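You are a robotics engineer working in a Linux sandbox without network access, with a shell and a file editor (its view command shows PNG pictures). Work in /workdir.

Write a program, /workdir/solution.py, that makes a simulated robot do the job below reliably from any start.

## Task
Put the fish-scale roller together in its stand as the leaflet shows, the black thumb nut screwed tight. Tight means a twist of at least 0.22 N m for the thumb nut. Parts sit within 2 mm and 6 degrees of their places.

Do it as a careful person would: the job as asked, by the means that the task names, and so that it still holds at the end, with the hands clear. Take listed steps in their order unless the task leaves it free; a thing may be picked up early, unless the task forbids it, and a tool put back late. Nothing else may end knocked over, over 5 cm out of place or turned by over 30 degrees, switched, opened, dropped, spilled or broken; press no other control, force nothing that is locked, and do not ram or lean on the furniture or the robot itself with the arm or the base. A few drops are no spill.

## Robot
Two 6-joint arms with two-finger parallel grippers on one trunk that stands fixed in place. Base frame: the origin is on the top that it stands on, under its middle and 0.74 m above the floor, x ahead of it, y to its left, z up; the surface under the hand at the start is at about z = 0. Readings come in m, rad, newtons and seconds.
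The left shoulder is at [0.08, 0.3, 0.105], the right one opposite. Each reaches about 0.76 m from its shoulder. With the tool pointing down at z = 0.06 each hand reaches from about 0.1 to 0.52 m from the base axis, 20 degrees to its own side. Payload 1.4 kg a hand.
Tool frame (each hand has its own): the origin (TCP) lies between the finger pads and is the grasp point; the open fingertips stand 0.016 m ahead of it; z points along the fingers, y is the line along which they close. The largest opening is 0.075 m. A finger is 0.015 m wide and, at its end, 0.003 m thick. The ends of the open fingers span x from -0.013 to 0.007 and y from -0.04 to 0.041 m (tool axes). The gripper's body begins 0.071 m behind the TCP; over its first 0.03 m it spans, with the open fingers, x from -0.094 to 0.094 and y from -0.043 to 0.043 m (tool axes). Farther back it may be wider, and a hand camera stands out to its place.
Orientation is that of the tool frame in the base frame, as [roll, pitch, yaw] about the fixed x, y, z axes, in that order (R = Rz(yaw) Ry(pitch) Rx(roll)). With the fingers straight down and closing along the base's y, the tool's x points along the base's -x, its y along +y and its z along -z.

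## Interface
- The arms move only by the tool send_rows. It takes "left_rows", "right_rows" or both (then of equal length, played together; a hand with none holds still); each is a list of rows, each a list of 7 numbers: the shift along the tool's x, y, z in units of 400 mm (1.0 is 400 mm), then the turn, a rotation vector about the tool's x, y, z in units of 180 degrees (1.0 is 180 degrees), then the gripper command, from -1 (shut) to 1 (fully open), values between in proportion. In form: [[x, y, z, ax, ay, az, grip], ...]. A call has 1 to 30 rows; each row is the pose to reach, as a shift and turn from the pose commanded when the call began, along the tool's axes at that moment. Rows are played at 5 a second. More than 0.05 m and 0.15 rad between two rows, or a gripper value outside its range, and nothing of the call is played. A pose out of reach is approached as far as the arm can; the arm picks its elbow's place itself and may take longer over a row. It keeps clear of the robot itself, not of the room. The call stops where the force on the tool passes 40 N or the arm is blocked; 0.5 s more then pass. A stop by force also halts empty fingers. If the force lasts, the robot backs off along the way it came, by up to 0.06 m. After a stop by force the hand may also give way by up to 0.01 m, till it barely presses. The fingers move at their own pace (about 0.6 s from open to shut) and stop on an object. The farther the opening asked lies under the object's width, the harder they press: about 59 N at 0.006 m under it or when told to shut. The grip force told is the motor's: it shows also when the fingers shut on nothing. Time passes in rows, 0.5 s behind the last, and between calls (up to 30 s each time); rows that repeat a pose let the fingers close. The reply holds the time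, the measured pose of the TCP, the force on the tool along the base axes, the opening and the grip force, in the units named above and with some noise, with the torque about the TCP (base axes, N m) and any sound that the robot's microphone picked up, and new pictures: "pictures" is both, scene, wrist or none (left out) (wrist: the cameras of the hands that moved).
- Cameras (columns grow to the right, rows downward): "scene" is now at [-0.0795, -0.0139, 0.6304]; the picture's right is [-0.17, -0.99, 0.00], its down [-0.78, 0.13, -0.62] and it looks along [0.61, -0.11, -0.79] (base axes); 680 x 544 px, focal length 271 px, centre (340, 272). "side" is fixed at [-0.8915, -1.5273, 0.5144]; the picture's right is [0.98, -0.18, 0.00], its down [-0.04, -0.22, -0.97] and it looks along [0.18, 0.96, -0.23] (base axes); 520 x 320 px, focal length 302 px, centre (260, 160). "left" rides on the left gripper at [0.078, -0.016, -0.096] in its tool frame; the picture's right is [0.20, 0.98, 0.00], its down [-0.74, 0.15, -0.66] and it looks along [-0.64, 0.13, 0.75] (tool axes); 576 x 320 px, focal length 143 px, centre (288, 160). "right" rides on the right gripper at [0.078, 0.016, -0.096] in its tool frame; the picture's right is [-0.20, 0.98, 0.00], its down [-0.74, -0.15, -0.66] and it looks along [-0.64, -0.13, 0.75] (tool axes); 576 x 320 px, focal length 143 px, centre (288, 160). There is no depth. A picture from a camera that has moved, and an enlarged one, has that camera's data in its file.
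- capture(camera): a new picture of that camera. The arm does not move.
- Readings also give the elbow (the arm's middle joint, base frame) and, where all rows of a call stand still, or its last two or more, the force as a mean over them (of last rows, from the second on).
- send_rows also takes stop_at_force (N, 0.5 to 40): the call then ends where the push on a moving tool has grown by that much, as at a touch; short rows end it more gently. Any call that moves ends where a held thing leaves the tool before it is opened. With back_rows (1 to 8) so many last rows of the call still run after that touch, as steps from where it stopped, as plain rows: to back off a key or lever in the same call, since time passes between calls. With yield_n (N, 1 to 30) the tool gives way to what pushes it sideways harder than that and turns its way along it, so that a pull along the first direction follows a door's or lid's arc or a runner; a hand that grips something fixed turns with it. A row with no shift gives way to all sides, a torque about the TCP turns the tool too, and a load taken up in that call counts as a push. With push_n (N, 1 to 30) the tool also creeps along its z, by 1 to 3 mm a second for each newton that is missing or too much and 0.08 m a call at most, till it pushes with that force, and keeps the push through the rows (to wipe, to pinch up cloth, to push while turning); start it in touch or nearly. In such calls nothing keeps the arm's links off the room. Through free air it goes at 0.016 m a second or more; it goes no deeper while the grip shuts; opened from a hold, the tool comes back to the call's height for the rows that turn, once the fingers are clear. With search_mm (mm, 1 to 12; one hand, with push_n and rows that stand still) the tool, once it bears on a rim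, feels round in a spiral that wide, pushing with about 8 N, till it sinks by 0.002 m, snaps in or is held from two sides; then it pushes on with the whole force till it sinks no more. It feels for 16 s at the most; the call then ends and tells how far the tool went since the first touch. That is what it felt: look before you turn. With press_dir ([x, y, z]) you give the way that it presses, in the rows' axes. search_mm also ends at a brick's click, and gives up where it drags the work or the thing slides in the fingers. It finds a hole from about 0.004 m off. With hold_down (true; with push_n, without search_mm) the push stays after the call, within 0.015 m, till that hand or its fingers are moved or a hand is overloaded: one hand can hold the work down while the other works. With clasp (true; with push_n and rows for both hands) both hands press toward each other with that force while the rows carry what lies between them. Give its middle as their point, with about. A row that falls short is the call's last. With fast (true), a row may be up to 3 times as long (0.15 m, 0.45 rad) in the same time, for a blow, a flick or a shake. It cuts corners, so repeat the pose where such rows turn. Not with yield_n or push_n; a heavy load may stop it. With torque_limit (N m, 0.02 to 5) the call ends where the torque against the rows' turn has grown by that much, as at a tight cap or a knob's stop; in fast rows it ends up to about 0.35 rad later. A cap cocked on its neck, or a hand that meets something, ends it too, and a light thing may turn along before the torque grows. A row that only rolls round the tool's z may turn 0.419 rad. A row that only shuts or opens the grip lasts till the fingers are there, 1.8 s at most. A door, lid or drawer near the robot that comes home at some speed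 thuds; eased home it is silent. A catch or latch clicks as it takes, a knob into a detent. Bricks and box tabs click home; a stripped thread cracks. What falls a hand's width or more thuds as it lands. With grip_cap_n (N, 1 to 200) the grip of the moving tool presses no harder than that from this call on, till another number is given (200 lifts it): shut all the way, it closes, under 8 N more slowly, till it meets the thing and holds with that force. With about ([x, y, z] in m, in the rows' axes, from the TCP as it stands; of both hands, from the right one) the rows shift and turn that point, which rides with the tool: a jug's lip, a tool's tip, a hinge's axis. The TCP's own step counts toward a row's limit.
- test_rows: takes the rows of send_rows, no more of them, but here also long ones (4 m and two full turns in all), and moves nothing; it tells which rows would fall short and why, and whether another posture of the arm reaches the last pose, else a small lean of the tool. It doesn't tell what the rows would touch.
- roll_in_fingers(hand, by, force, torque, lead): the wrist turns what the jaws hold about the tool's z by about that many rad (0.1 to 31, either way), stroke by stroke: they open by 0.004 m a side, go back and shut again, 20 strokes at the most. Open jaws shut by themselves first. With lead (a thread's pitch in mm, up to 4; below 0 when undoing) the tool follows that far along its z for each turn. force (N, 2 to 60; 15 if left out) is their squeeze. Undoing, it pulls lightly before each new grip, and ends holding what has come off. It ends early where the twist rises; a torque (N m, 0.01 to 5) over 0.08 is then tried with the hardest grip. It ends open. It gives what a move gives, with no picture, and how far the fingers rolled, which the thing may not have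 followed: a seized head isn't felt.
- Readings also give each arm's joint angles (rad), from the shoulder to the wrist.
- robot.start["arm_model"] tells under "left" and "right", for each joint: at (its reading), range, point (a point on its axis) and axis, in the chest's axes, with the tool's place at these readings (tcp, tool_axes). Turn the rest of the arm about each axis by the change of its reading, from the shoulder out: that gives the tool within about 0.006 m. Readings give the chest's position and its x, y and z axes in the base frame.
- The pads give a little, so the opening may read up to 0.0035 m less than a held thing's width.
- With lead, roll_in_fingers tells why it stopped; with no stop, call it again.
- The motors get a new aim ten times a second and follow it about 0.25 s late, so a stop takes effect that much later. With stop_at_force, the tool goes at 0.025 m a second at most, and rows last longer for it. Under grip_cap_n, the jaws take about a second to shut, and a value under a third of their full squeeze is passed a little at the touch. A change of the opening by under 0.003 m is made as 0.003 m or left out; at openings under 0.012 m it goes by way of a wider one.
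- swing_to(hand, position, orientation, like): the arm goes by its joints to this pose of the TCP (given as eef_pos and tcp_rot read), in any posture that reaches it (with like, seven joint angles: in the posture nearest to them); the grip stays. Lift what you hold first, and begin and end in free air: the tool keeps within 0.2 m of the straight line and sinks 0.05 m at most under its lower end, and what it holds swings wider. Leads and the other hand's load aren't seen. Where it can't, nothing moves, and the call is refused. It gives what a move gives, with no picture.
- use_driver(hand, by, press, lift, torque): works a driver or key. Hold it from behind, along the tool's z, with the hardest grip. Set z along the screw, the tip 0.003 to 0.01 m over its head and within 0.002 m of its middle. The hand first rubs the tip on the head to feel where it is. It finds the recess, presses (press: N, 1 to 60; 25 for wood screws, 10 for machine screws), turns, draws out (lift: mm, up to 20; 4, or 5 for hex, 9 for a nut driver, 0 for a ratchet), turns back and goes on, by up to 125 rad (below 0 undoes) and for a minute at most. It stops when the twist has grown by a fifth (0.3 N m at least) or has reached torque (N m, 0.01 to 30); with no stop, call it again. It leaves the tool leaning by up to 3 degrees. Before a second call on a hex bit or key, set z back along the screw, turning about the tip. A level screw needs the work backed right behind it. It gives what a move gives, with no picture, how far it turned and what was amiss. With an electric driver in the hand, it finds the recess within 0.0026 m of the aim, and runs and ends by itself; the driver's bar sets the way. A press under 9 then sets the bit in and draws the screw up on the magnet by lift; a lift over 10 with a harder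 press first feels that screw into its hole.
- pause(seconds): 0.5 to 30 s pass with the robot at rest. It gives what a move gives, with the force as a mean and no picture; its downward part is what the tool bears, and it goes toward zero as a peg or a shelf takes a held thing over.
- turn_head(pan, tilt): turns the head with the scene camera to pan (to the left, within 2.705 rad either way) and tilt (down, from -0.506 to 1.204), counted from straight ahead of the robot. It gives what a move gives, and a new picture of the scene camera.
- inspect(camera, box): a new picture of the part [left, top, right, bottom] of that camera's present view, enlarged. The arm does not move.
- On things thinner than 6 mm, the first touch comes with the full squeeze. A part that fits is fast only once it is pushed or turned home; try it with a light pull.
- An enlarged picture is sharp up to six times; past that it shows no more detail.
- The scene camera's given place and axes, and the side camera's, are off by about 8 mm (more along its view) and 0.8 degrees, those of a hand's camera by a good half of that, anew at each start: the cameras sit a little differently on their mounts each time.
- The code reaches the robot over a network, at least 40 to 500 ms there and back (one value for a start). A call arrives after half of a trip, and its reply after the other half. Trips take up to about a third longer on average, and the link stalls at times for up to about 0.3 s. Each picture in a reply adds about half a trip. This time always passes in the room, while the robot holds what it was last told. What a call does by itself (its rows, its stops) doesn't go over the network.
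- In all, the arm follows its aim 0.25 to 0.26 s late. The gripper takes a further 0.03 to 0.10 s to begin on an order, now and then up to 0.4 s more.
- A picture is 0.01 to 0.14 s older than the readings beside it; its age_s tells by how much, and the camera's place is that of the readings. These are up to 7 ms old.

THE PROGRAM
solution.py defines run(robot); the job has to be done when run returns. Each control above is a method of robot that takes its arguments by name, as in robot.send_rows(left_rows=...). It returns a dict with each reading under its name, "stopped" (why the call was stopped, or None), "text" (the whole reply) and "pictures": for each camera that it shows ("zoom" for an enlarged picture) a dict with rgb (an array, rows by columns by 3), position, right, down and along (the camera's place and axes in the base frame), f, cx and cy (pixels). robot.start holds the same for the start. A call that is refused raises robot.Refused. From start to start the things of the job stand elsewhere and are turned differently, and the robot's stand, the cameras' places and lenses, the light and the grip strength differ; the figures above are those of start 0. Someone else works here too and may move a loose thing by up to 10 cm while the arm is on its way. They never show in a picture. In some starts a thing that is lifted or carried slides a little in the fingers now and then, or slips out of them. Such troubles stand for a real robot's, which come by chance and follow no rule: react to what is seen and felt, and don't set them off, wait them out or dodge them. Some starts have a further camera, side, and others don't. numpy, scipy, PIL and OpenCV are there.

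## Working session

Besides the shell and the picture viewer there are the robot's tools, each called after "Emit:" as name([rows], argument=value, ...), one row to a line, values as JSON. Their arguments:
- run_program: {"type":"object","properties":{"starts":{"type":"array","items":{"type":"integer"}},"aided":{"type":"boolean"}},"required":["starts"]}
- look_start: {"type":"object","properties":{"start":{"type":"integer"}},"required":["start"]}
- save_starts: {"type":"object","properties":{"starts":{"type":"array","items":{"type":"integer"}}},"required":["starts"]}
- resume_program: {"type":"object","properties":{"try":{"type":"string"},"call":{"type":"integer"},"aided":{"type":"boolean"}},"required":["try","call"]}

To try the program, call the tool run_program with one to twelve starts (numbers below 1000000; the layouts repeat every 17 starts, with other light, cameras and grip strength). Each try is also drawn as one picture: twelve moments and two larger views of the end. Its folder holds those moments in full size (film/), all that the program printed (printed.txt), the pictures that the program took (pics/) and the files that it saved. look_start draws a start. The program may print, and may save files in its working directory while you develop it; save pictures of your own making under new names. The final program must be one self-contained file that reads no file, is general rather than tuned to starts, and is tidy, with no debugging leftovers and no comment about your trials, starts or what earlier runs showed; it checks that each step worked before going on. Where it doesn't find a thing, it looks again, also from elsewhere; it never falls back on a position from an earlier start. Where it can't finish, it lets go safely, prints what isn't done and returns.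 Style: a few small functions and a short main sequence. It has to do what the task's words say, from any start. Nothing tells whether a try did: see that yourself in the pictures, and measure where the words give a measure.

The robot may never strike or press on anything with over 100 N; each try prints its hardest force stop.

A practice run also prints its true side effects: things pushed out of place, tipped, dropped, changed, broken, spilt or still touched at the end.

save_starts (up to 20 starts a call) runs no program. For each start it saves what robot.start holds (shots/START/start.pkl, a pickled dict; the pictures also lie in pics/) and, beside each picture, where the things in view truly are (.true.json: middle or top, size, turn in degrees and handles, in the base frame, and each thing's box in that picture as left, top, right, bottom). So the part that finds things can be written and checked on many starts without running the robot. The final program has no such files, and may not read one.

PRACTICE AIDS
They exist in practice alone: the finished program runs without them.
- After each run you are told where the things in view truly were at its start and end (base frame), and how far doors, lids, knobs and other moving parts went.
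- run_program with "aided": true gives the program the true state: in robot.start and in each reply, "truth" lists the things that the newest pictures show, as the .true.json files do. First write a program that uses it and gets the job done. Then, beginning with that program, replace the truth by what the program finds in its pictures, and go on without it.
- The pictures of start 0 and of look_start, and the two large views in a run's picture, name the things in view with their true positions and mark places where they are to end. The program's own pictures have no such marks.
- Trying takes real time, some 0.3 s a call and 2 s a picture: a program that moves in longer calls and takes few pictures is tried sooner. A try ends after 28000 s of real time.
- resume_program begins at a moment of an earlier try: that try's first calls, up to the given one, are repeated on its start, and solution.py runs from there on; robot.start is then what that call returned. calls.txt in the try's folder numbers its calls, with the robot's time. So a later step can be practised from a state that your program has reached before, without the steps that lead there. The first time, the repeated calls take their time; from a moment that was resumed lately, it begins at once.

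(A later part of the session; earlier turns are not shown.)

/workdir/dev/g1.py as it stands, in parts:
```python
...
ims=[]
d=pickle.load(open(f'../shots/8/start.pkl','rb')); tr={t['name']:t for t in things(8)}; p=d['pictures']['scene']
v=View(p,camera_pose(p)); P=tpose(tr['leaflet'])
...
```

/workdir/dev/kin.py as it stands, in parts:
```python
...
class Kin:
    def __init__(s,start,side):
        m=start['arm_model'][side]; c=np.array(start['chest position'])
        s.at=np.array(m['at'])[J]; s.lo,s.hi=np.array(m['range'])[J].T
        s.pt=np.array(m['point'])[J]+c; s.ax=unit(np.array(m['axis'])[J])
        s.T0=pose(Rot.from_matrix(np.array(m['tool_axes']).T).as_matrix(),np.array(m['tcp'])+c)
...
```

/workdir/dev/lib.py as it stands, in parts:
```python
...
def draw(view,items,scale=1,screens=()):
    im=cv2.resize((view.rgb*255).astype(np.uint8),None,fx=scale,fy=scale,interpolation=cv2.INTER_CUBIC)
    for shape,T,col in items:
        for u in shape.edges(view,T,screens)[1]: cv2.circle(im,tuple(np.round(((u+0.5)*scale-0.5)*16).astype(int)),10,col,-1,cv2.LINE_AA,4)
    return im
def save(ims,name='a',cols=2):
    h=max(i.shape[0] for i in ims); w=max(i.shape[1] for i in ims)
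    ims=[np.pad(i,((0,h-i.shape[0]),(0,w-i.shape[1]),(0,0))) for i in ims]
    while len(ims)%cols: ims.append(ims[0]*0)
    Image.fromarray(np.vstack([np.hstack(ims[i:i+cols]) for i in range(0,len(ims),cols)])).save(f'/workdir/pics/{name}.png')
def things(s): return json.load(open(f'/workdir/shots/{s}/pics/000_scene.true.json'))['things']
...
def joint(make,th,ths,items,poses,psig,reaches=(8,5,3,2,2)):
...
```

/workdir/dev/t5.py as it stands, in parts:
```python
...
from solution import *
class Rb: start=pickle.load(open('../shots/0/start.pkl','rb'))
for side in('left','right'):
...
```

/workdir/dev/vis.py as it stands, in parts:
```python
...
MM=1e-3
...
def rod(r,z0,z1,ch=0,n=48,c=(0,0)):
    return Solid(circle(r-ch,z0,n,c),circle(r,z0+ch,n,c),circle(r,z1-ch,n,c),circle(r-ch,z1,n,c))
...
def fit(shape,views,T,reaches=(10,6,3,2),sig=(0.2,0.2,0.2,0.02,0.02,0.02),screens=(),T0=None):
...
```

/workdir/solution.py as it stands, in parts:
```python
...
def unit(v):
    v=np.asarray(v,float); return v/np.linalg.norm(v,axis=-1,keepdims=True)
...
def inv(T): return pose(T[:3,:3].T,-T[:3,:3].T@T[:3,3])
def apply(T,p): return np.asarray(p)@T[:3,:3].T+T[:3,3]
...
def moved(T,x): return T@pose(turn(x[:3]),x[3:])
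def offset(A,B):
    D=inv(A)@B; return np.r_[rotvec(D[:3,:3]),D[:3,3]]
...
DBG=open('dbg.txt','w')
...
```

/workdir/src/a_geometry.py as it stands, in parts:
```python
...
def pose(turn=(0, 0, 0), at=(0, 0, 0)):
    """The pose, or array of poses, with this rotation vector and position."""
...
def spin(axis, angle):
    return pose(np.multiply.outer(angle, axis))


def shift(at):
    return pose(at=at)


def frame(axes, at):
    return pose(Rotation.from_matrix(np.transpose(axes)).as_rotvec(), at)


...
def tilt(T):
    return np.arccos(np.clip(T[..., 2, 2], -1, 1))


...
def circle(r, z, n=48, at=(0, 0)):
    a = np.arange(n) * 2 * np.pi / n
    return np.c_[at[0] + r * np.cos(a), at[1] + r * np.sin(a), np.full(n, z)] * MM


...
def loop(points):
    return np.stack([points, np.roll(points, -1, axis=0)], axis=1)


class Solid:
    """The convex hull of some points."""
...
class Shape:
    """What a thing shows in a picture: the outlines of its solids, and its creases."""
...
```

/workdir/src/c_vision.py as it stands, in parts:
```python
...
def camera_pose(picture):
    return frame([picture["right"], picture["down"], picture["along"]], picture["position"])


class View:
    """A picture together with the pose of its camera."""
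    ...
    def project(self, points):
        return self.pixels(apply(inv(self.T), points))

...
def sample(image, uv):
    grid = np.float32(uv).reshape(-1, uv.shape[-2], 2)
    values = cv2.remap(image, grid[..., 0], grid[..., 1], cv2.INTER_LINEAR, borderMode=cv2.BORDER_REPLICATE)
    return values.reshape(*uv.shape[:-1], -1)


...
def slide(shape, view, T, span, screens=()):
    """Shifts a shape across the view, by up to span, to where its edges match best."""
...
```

View /workdir/pics/a.png

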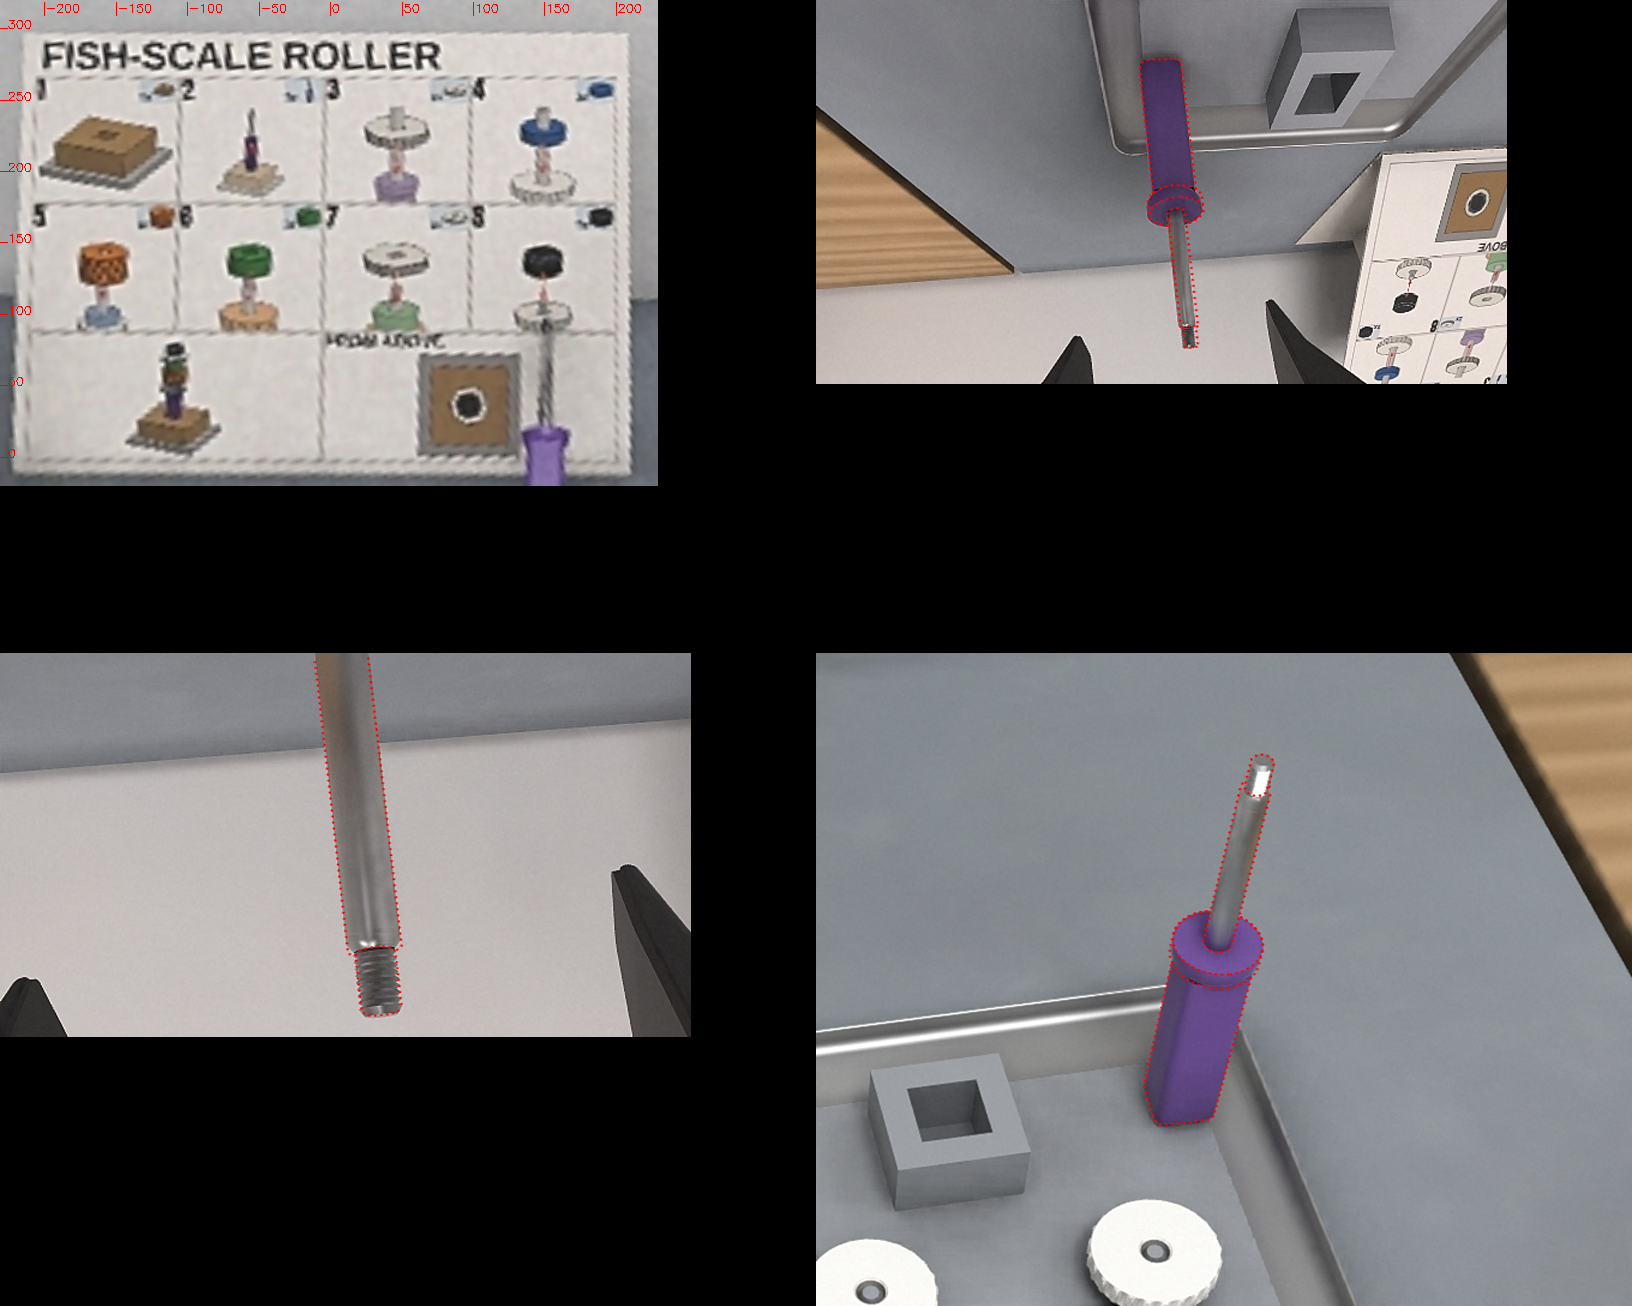

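```bash
cd /workdir/dev; cat > g2.py <<'E'
from lib import *
def ring(R,H):
    def make(th):
        r,h,c,hr=th
        return Shape([rod(r,0,h,c)],[loop(circle(r-c,h)),loop(circle(hr,h))])
    return make,[R,H,0.8,5.5],[.01,.3,.5,.5]
def disc(th):
    r,h,rt,hr=th
    return Shape([rod(r,0,h)],[loop(circle(rt,h)),loop(circle(hr,h))])
def nut(th):
    r,z0,z1,rt,zt=th
    return Shape([Solid(circle(r,z0),circle(r,z1),circle(rt,zt),circle(rt,0))],[loop(circle(rt,zt))])
M={'narrow spacer':ring(17,10),'wide spacer':ring(17,16),'scale drum':ring(22.5,26),'stitch disc':(disc,[23.7,8,22.8,5.3],[.05,.3,.5,.5]),'thumb nut':(nut,[16.4,1,17,14,20],[.05,2,3,2,.1])}
ims=[]
for name,(make,th,ths) in M.items():
    items=[];poses=[]
    for s in (3,8,12,16):
        L=pickle.load(open(f'../runs/004_start{s}/log.pkl','rb'))
        for l in L:
            if l['tag']==name and l['side']=='right':
                v=View(l['zoom'],camera_pose(l['zoom'])); best=(0,); sh=make(th); c=np.array(l['X']); h=sh.solids[0].points[:,2].max()
                tl=[t for t in things(s) if t['name']==name][0]['tilt']*DEG
                for a in (np.arange(8)*np.pi/4 if tl else [0]):
                  for dz in (-.012,0,.012):
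                    T=slide(sh,v,pose(np.array([np.cos(a),np.sin(a),0])*tl,c+v.T[:3,2]*dz)@shift(-Z*h/2),0.035); T,q,_=fit(sh,[v],T,(14,8,5,3,2))
                    if q>best[0]: best=(q,T)
                print(name,s,round(best[0],2),round(tilt(best[1])/DEG,1),round(tl/DEG))
                if best[0]>0.45: items.append((v,len(poses),())); poses.append(best[1])
    th,poses=joint(make,th,ths,items,poses,[.05]*3+[.01]*3,(5,4,3,2,2))
    for v,k,_ in items[-3:]:
        im=draw(v,[(make(th),poses[k],(255,0,0))],1.3); c=(v.project(poses[k][:3,3]+Z*.008)*1.3).astype(int); x0=np.clip(c[0]-160,0,420); y0=np.clip(c[1]-170,0,76); ims.append(im[y0:y0+340,x0:x0+320])
save(ims,cols=5)
E
python3 g2.py
```

```text
narrow spacer 3 0.53 1.7 0
narrow spacer 8 0.57 7.8 0
narrow spacer 12 0.6 10.5 0
narrow spacer 16 0.51 4.3 0
th [17.0, 9.07, -0.02, 5.31] 
sd [0.01, 0.14, 0.03, 0.03] 
inliers by group {0: 0.95, 1: 0.99, 2: 0.92}
wide spacer 3 0.63 14.6 14
wide spacer 8 0.74 25.6 28
wide spacer 12 0.61 8.3 0
wide spacer 16 0.51 0.8 0
th [17.0, 15.29, 0.02, 5.31] 
sd [0.01, 0.13, 0.04, 0.03] 
inliers by group {0: 0.93, 1: 0.91, 2: 0.78}
scale drum 3 0.71 22.3 22
scale drum 8 0.64 4.8 0
scale drum 12 0.91 26.7 24
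scale drum 16 0.56 1.9 0
th [22.5, 25.59, 0.03, 5.29] 
sd [0.01, 0.18, 0.03, 0.04] 
inliers by group {0: 0.93, 1: 0.82, 2: 0.54}
stitch disc 3 0.56 2.7 0
stitch disc 3 0.59 2.1 0
stitch disc 8 0.56 3.0 0
stitch disc 8 0.53 4.5 0
stitch disc 12 0.61 5.7 0
stitch disc 12 0.67 6.3 0
stitch disc 16 0.62 3.3 0
stitch disc 16 0.53 5.9 0
th [23.67, 8.23, 23.66, 5.33] 
sd [0.05, 0.11, 0.05, 0.03] 
inliers by group {0: 0.73, 1: 0.84, 2: 0.63}
thumb nut 3 0.47 0.7 0
thumb nut 8 0.64 2.9 0
thumb nut 12 0.65 5.5 0
thumb nut 16 0.5 24.1 26
th [16.4, 1.81, 17.52, 13.84, 20.0] 
sd [0.05, 0.58, 0.42, 0.08, 0.1] 
inliers by group {0: 0.37, 1: 0.69}
```

View /workdir/pics/a.png

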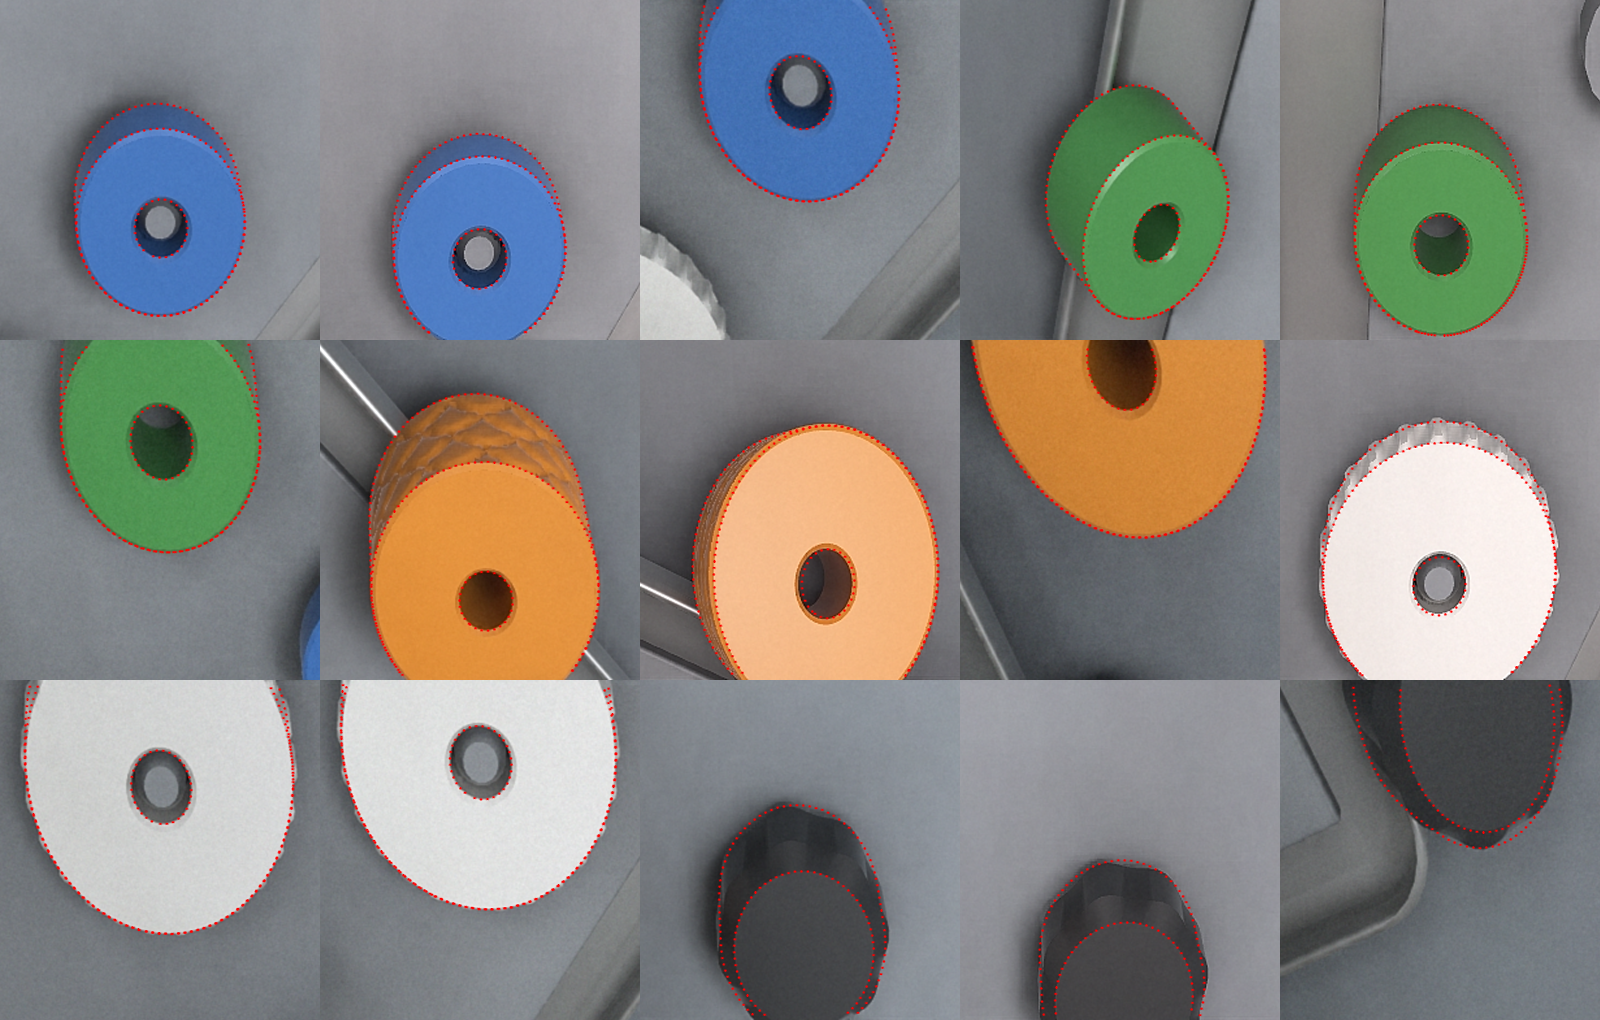

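```bash
cd /workdir/dev; cat > g3.py <<'E'
from lib import *
d=pickle.load(open(f'../shots/0/start.pkl','rb'))
for side in('left',):
    m=d['arm_model'][side]
    for k in m: print(k,np.round(m[k],4).tolist())
ims=[]
for s in (0,):
  for cam,sc in(('side',3),):
    p=d['pictures'][cam]; v=View(p,camera_pose(p)); im=draw(v,[],sc)
    for side in('left','right'):
        for P in np.array(d['arm_model'][side]['point'])+d['chest position']:
            cv2.circle(im,tuple((v.project(P)*sc).astype(int)),3,(255,0,0),-1)
    ims.append(im[150:700,800:1560])
p=d['pictures']['scene']; v=View(p,camera_pose(p))
g=np.stack(np.meshgrid(np.arange(450,-450,-1.2),np.arange(250,-250,-1.2)),-1)[...,::-1]*MM
im=(sample(v.rgb,v.project(np.dstack([g,np.full(g.shape[:2],0.005)])))*255).astype(np.uint8)
for k in range(-200,201,50): cv2.putText(im,'_'+str(k),(0,int((250-k)/1.2)),0,.4,(255,0,0))
for k in range(-400,401,100): cv2.putText(im,'|'+str(k),(int((450-k)/1.2),12),0,.4,(255,0,0))
ims.append(im); save(ims)
E
python3 g3.py
```

```text
at [0.0089, 0.4314, 0.0, 1.319, 1.3992, 1.5619, 0.0089]
range [[-2.5831, 3.0194], [-1.5359, 2.0595], [0.0, 0.0], [0.0349, 3.0543], [-1.5359, 1.5359], [0.0349, 3.1067], [-2.0595, 2.0595]]
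point [[0.06, 0.3, -0.0409], [0.08, 0.2998, 0.0], [0.08, 0.2998, 0.0], [0.1904, 0.2988, 0.2398], [0.4422, 0.2966, 0.2551], [0.4811, 0.2963, 0.1808], [0.4413, 0.2963, 0.1458]]
axis [[0.0, 0.0, -1.0], [0.0089, 1.0, 0.0], [0.0, 0.0, 0.0], [0.0089, 1.0, 0.0], [0.0089, 1.0, 0.0], [0.9999, -0.0089, -0.0081], [0.0082, 0.0089, 0.9999]]Traceback (most recent call last):
  File "/workdir/dev/g3.py", line 5, in <module>
    for k in m: print(k,np.round(m[k],4).tolist())
                        ~~~~~~~~^^^^^^^^
    return _wrapfunc(a, 'round', decimals=decimals, out=out)
    return _wrapit(obj, method, *args, **kwds)
    result = getattr(arr, method)(*args, **kwds)
numpy._core._exceptions._UFuncOutputCastingError: Cannot cast ufunc 'multiply' output from dtype('float64') to dtype('bool') with casting rule 'same_kind'
```

View /workdir/pics/a.png

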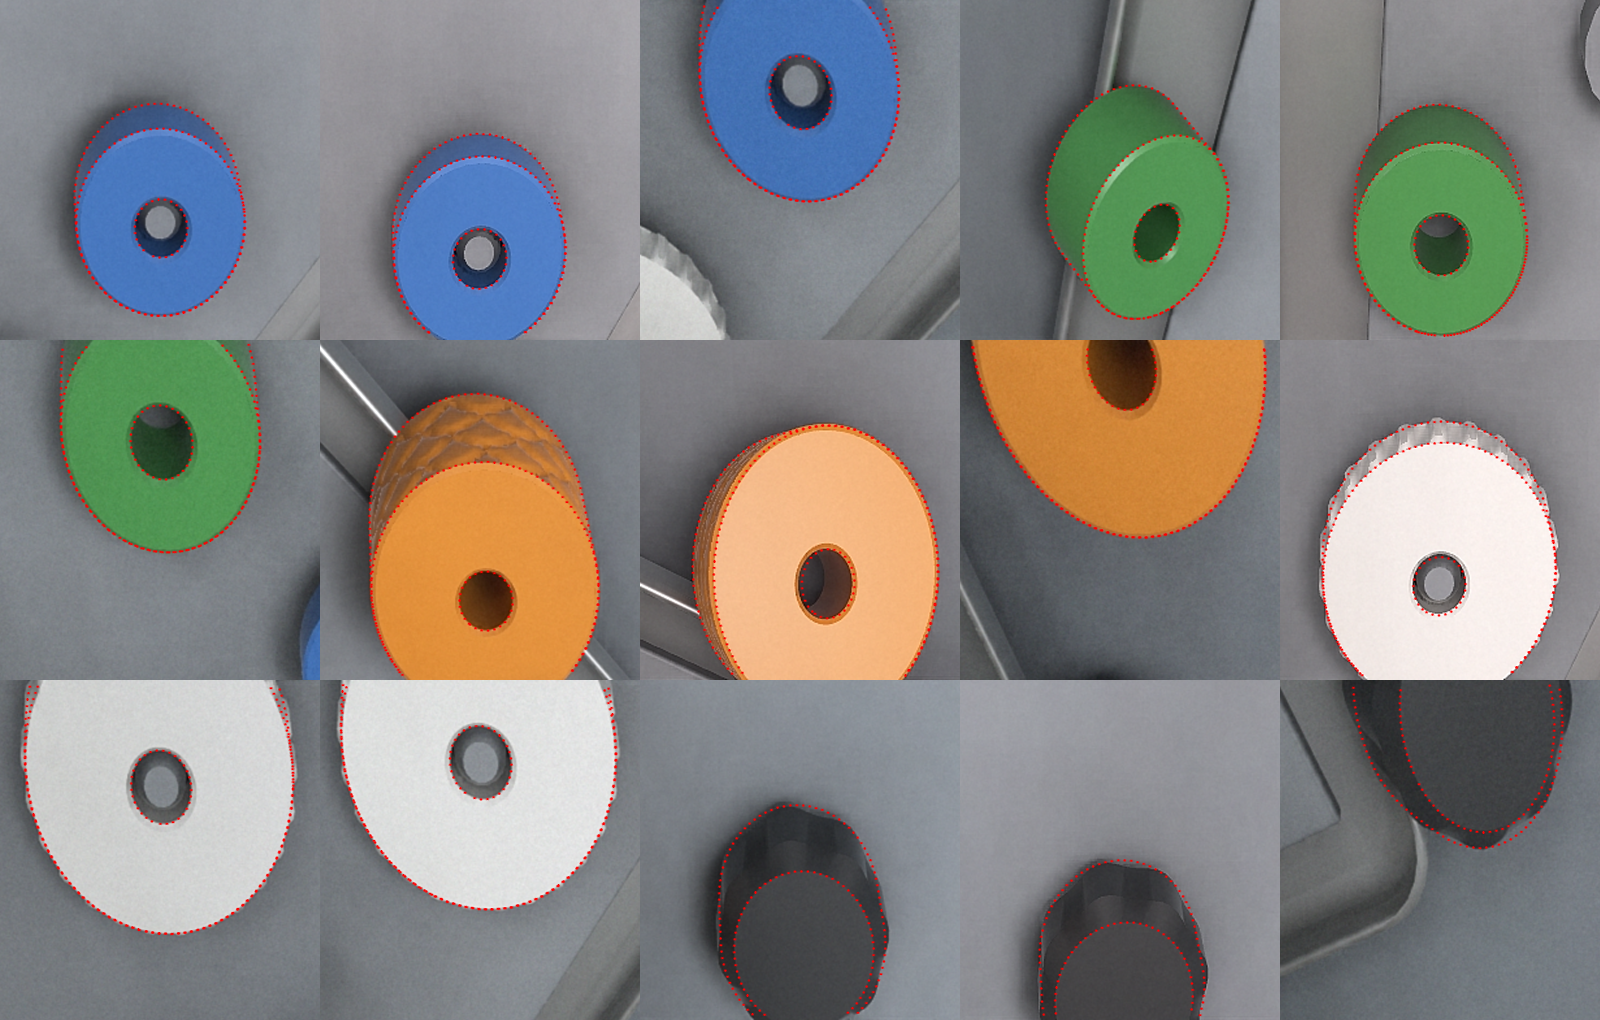

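```bash
cd /workdir/dev; sed -i 's/    for k in m: print(k,np.round(m\[k\],4).tolist())/    print({k:m[k] for k in m if k not in("at","range","point","axis")})/' g3.py; python3 g3.py
```

```text
{'slides': [False, False, False, False, False, False, False], 'tcp': [0.3962, 0.2951, 0.0152], 'tool_axes': [[-1.0, -0.0001, 0.0082], [-0.0001, 1.0, -0.0089], [-0.0082, -0.0089, -0.9999]]}
```

View /workdir/pics/a.png

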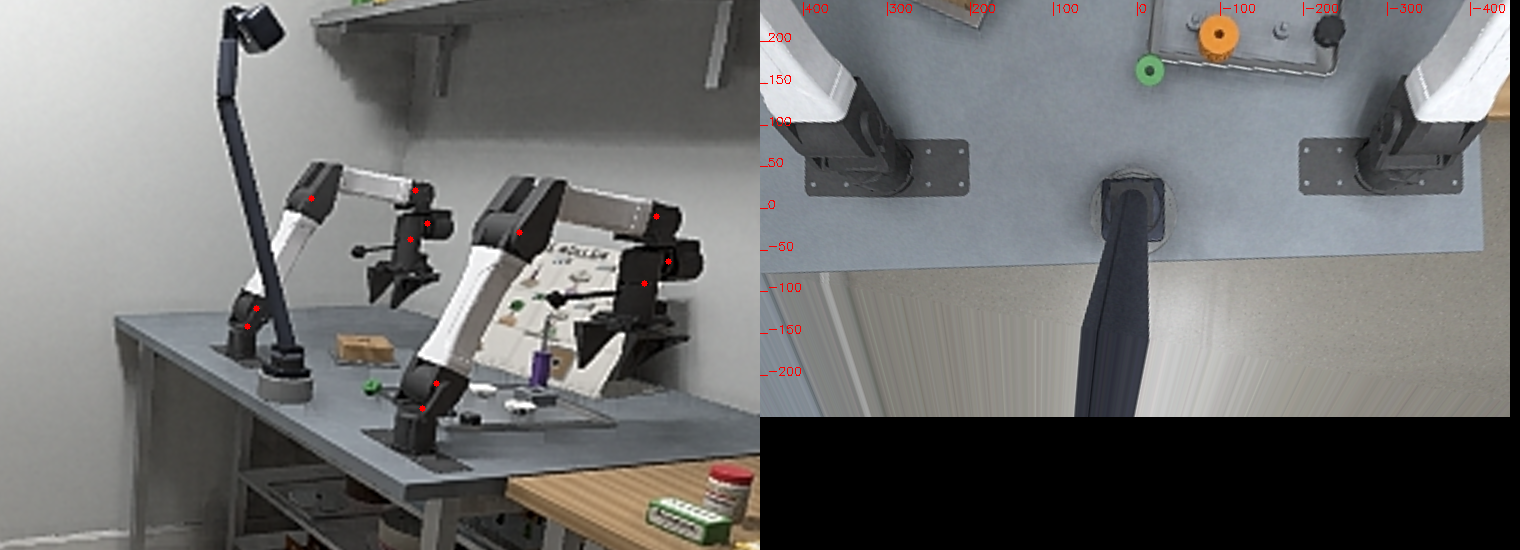

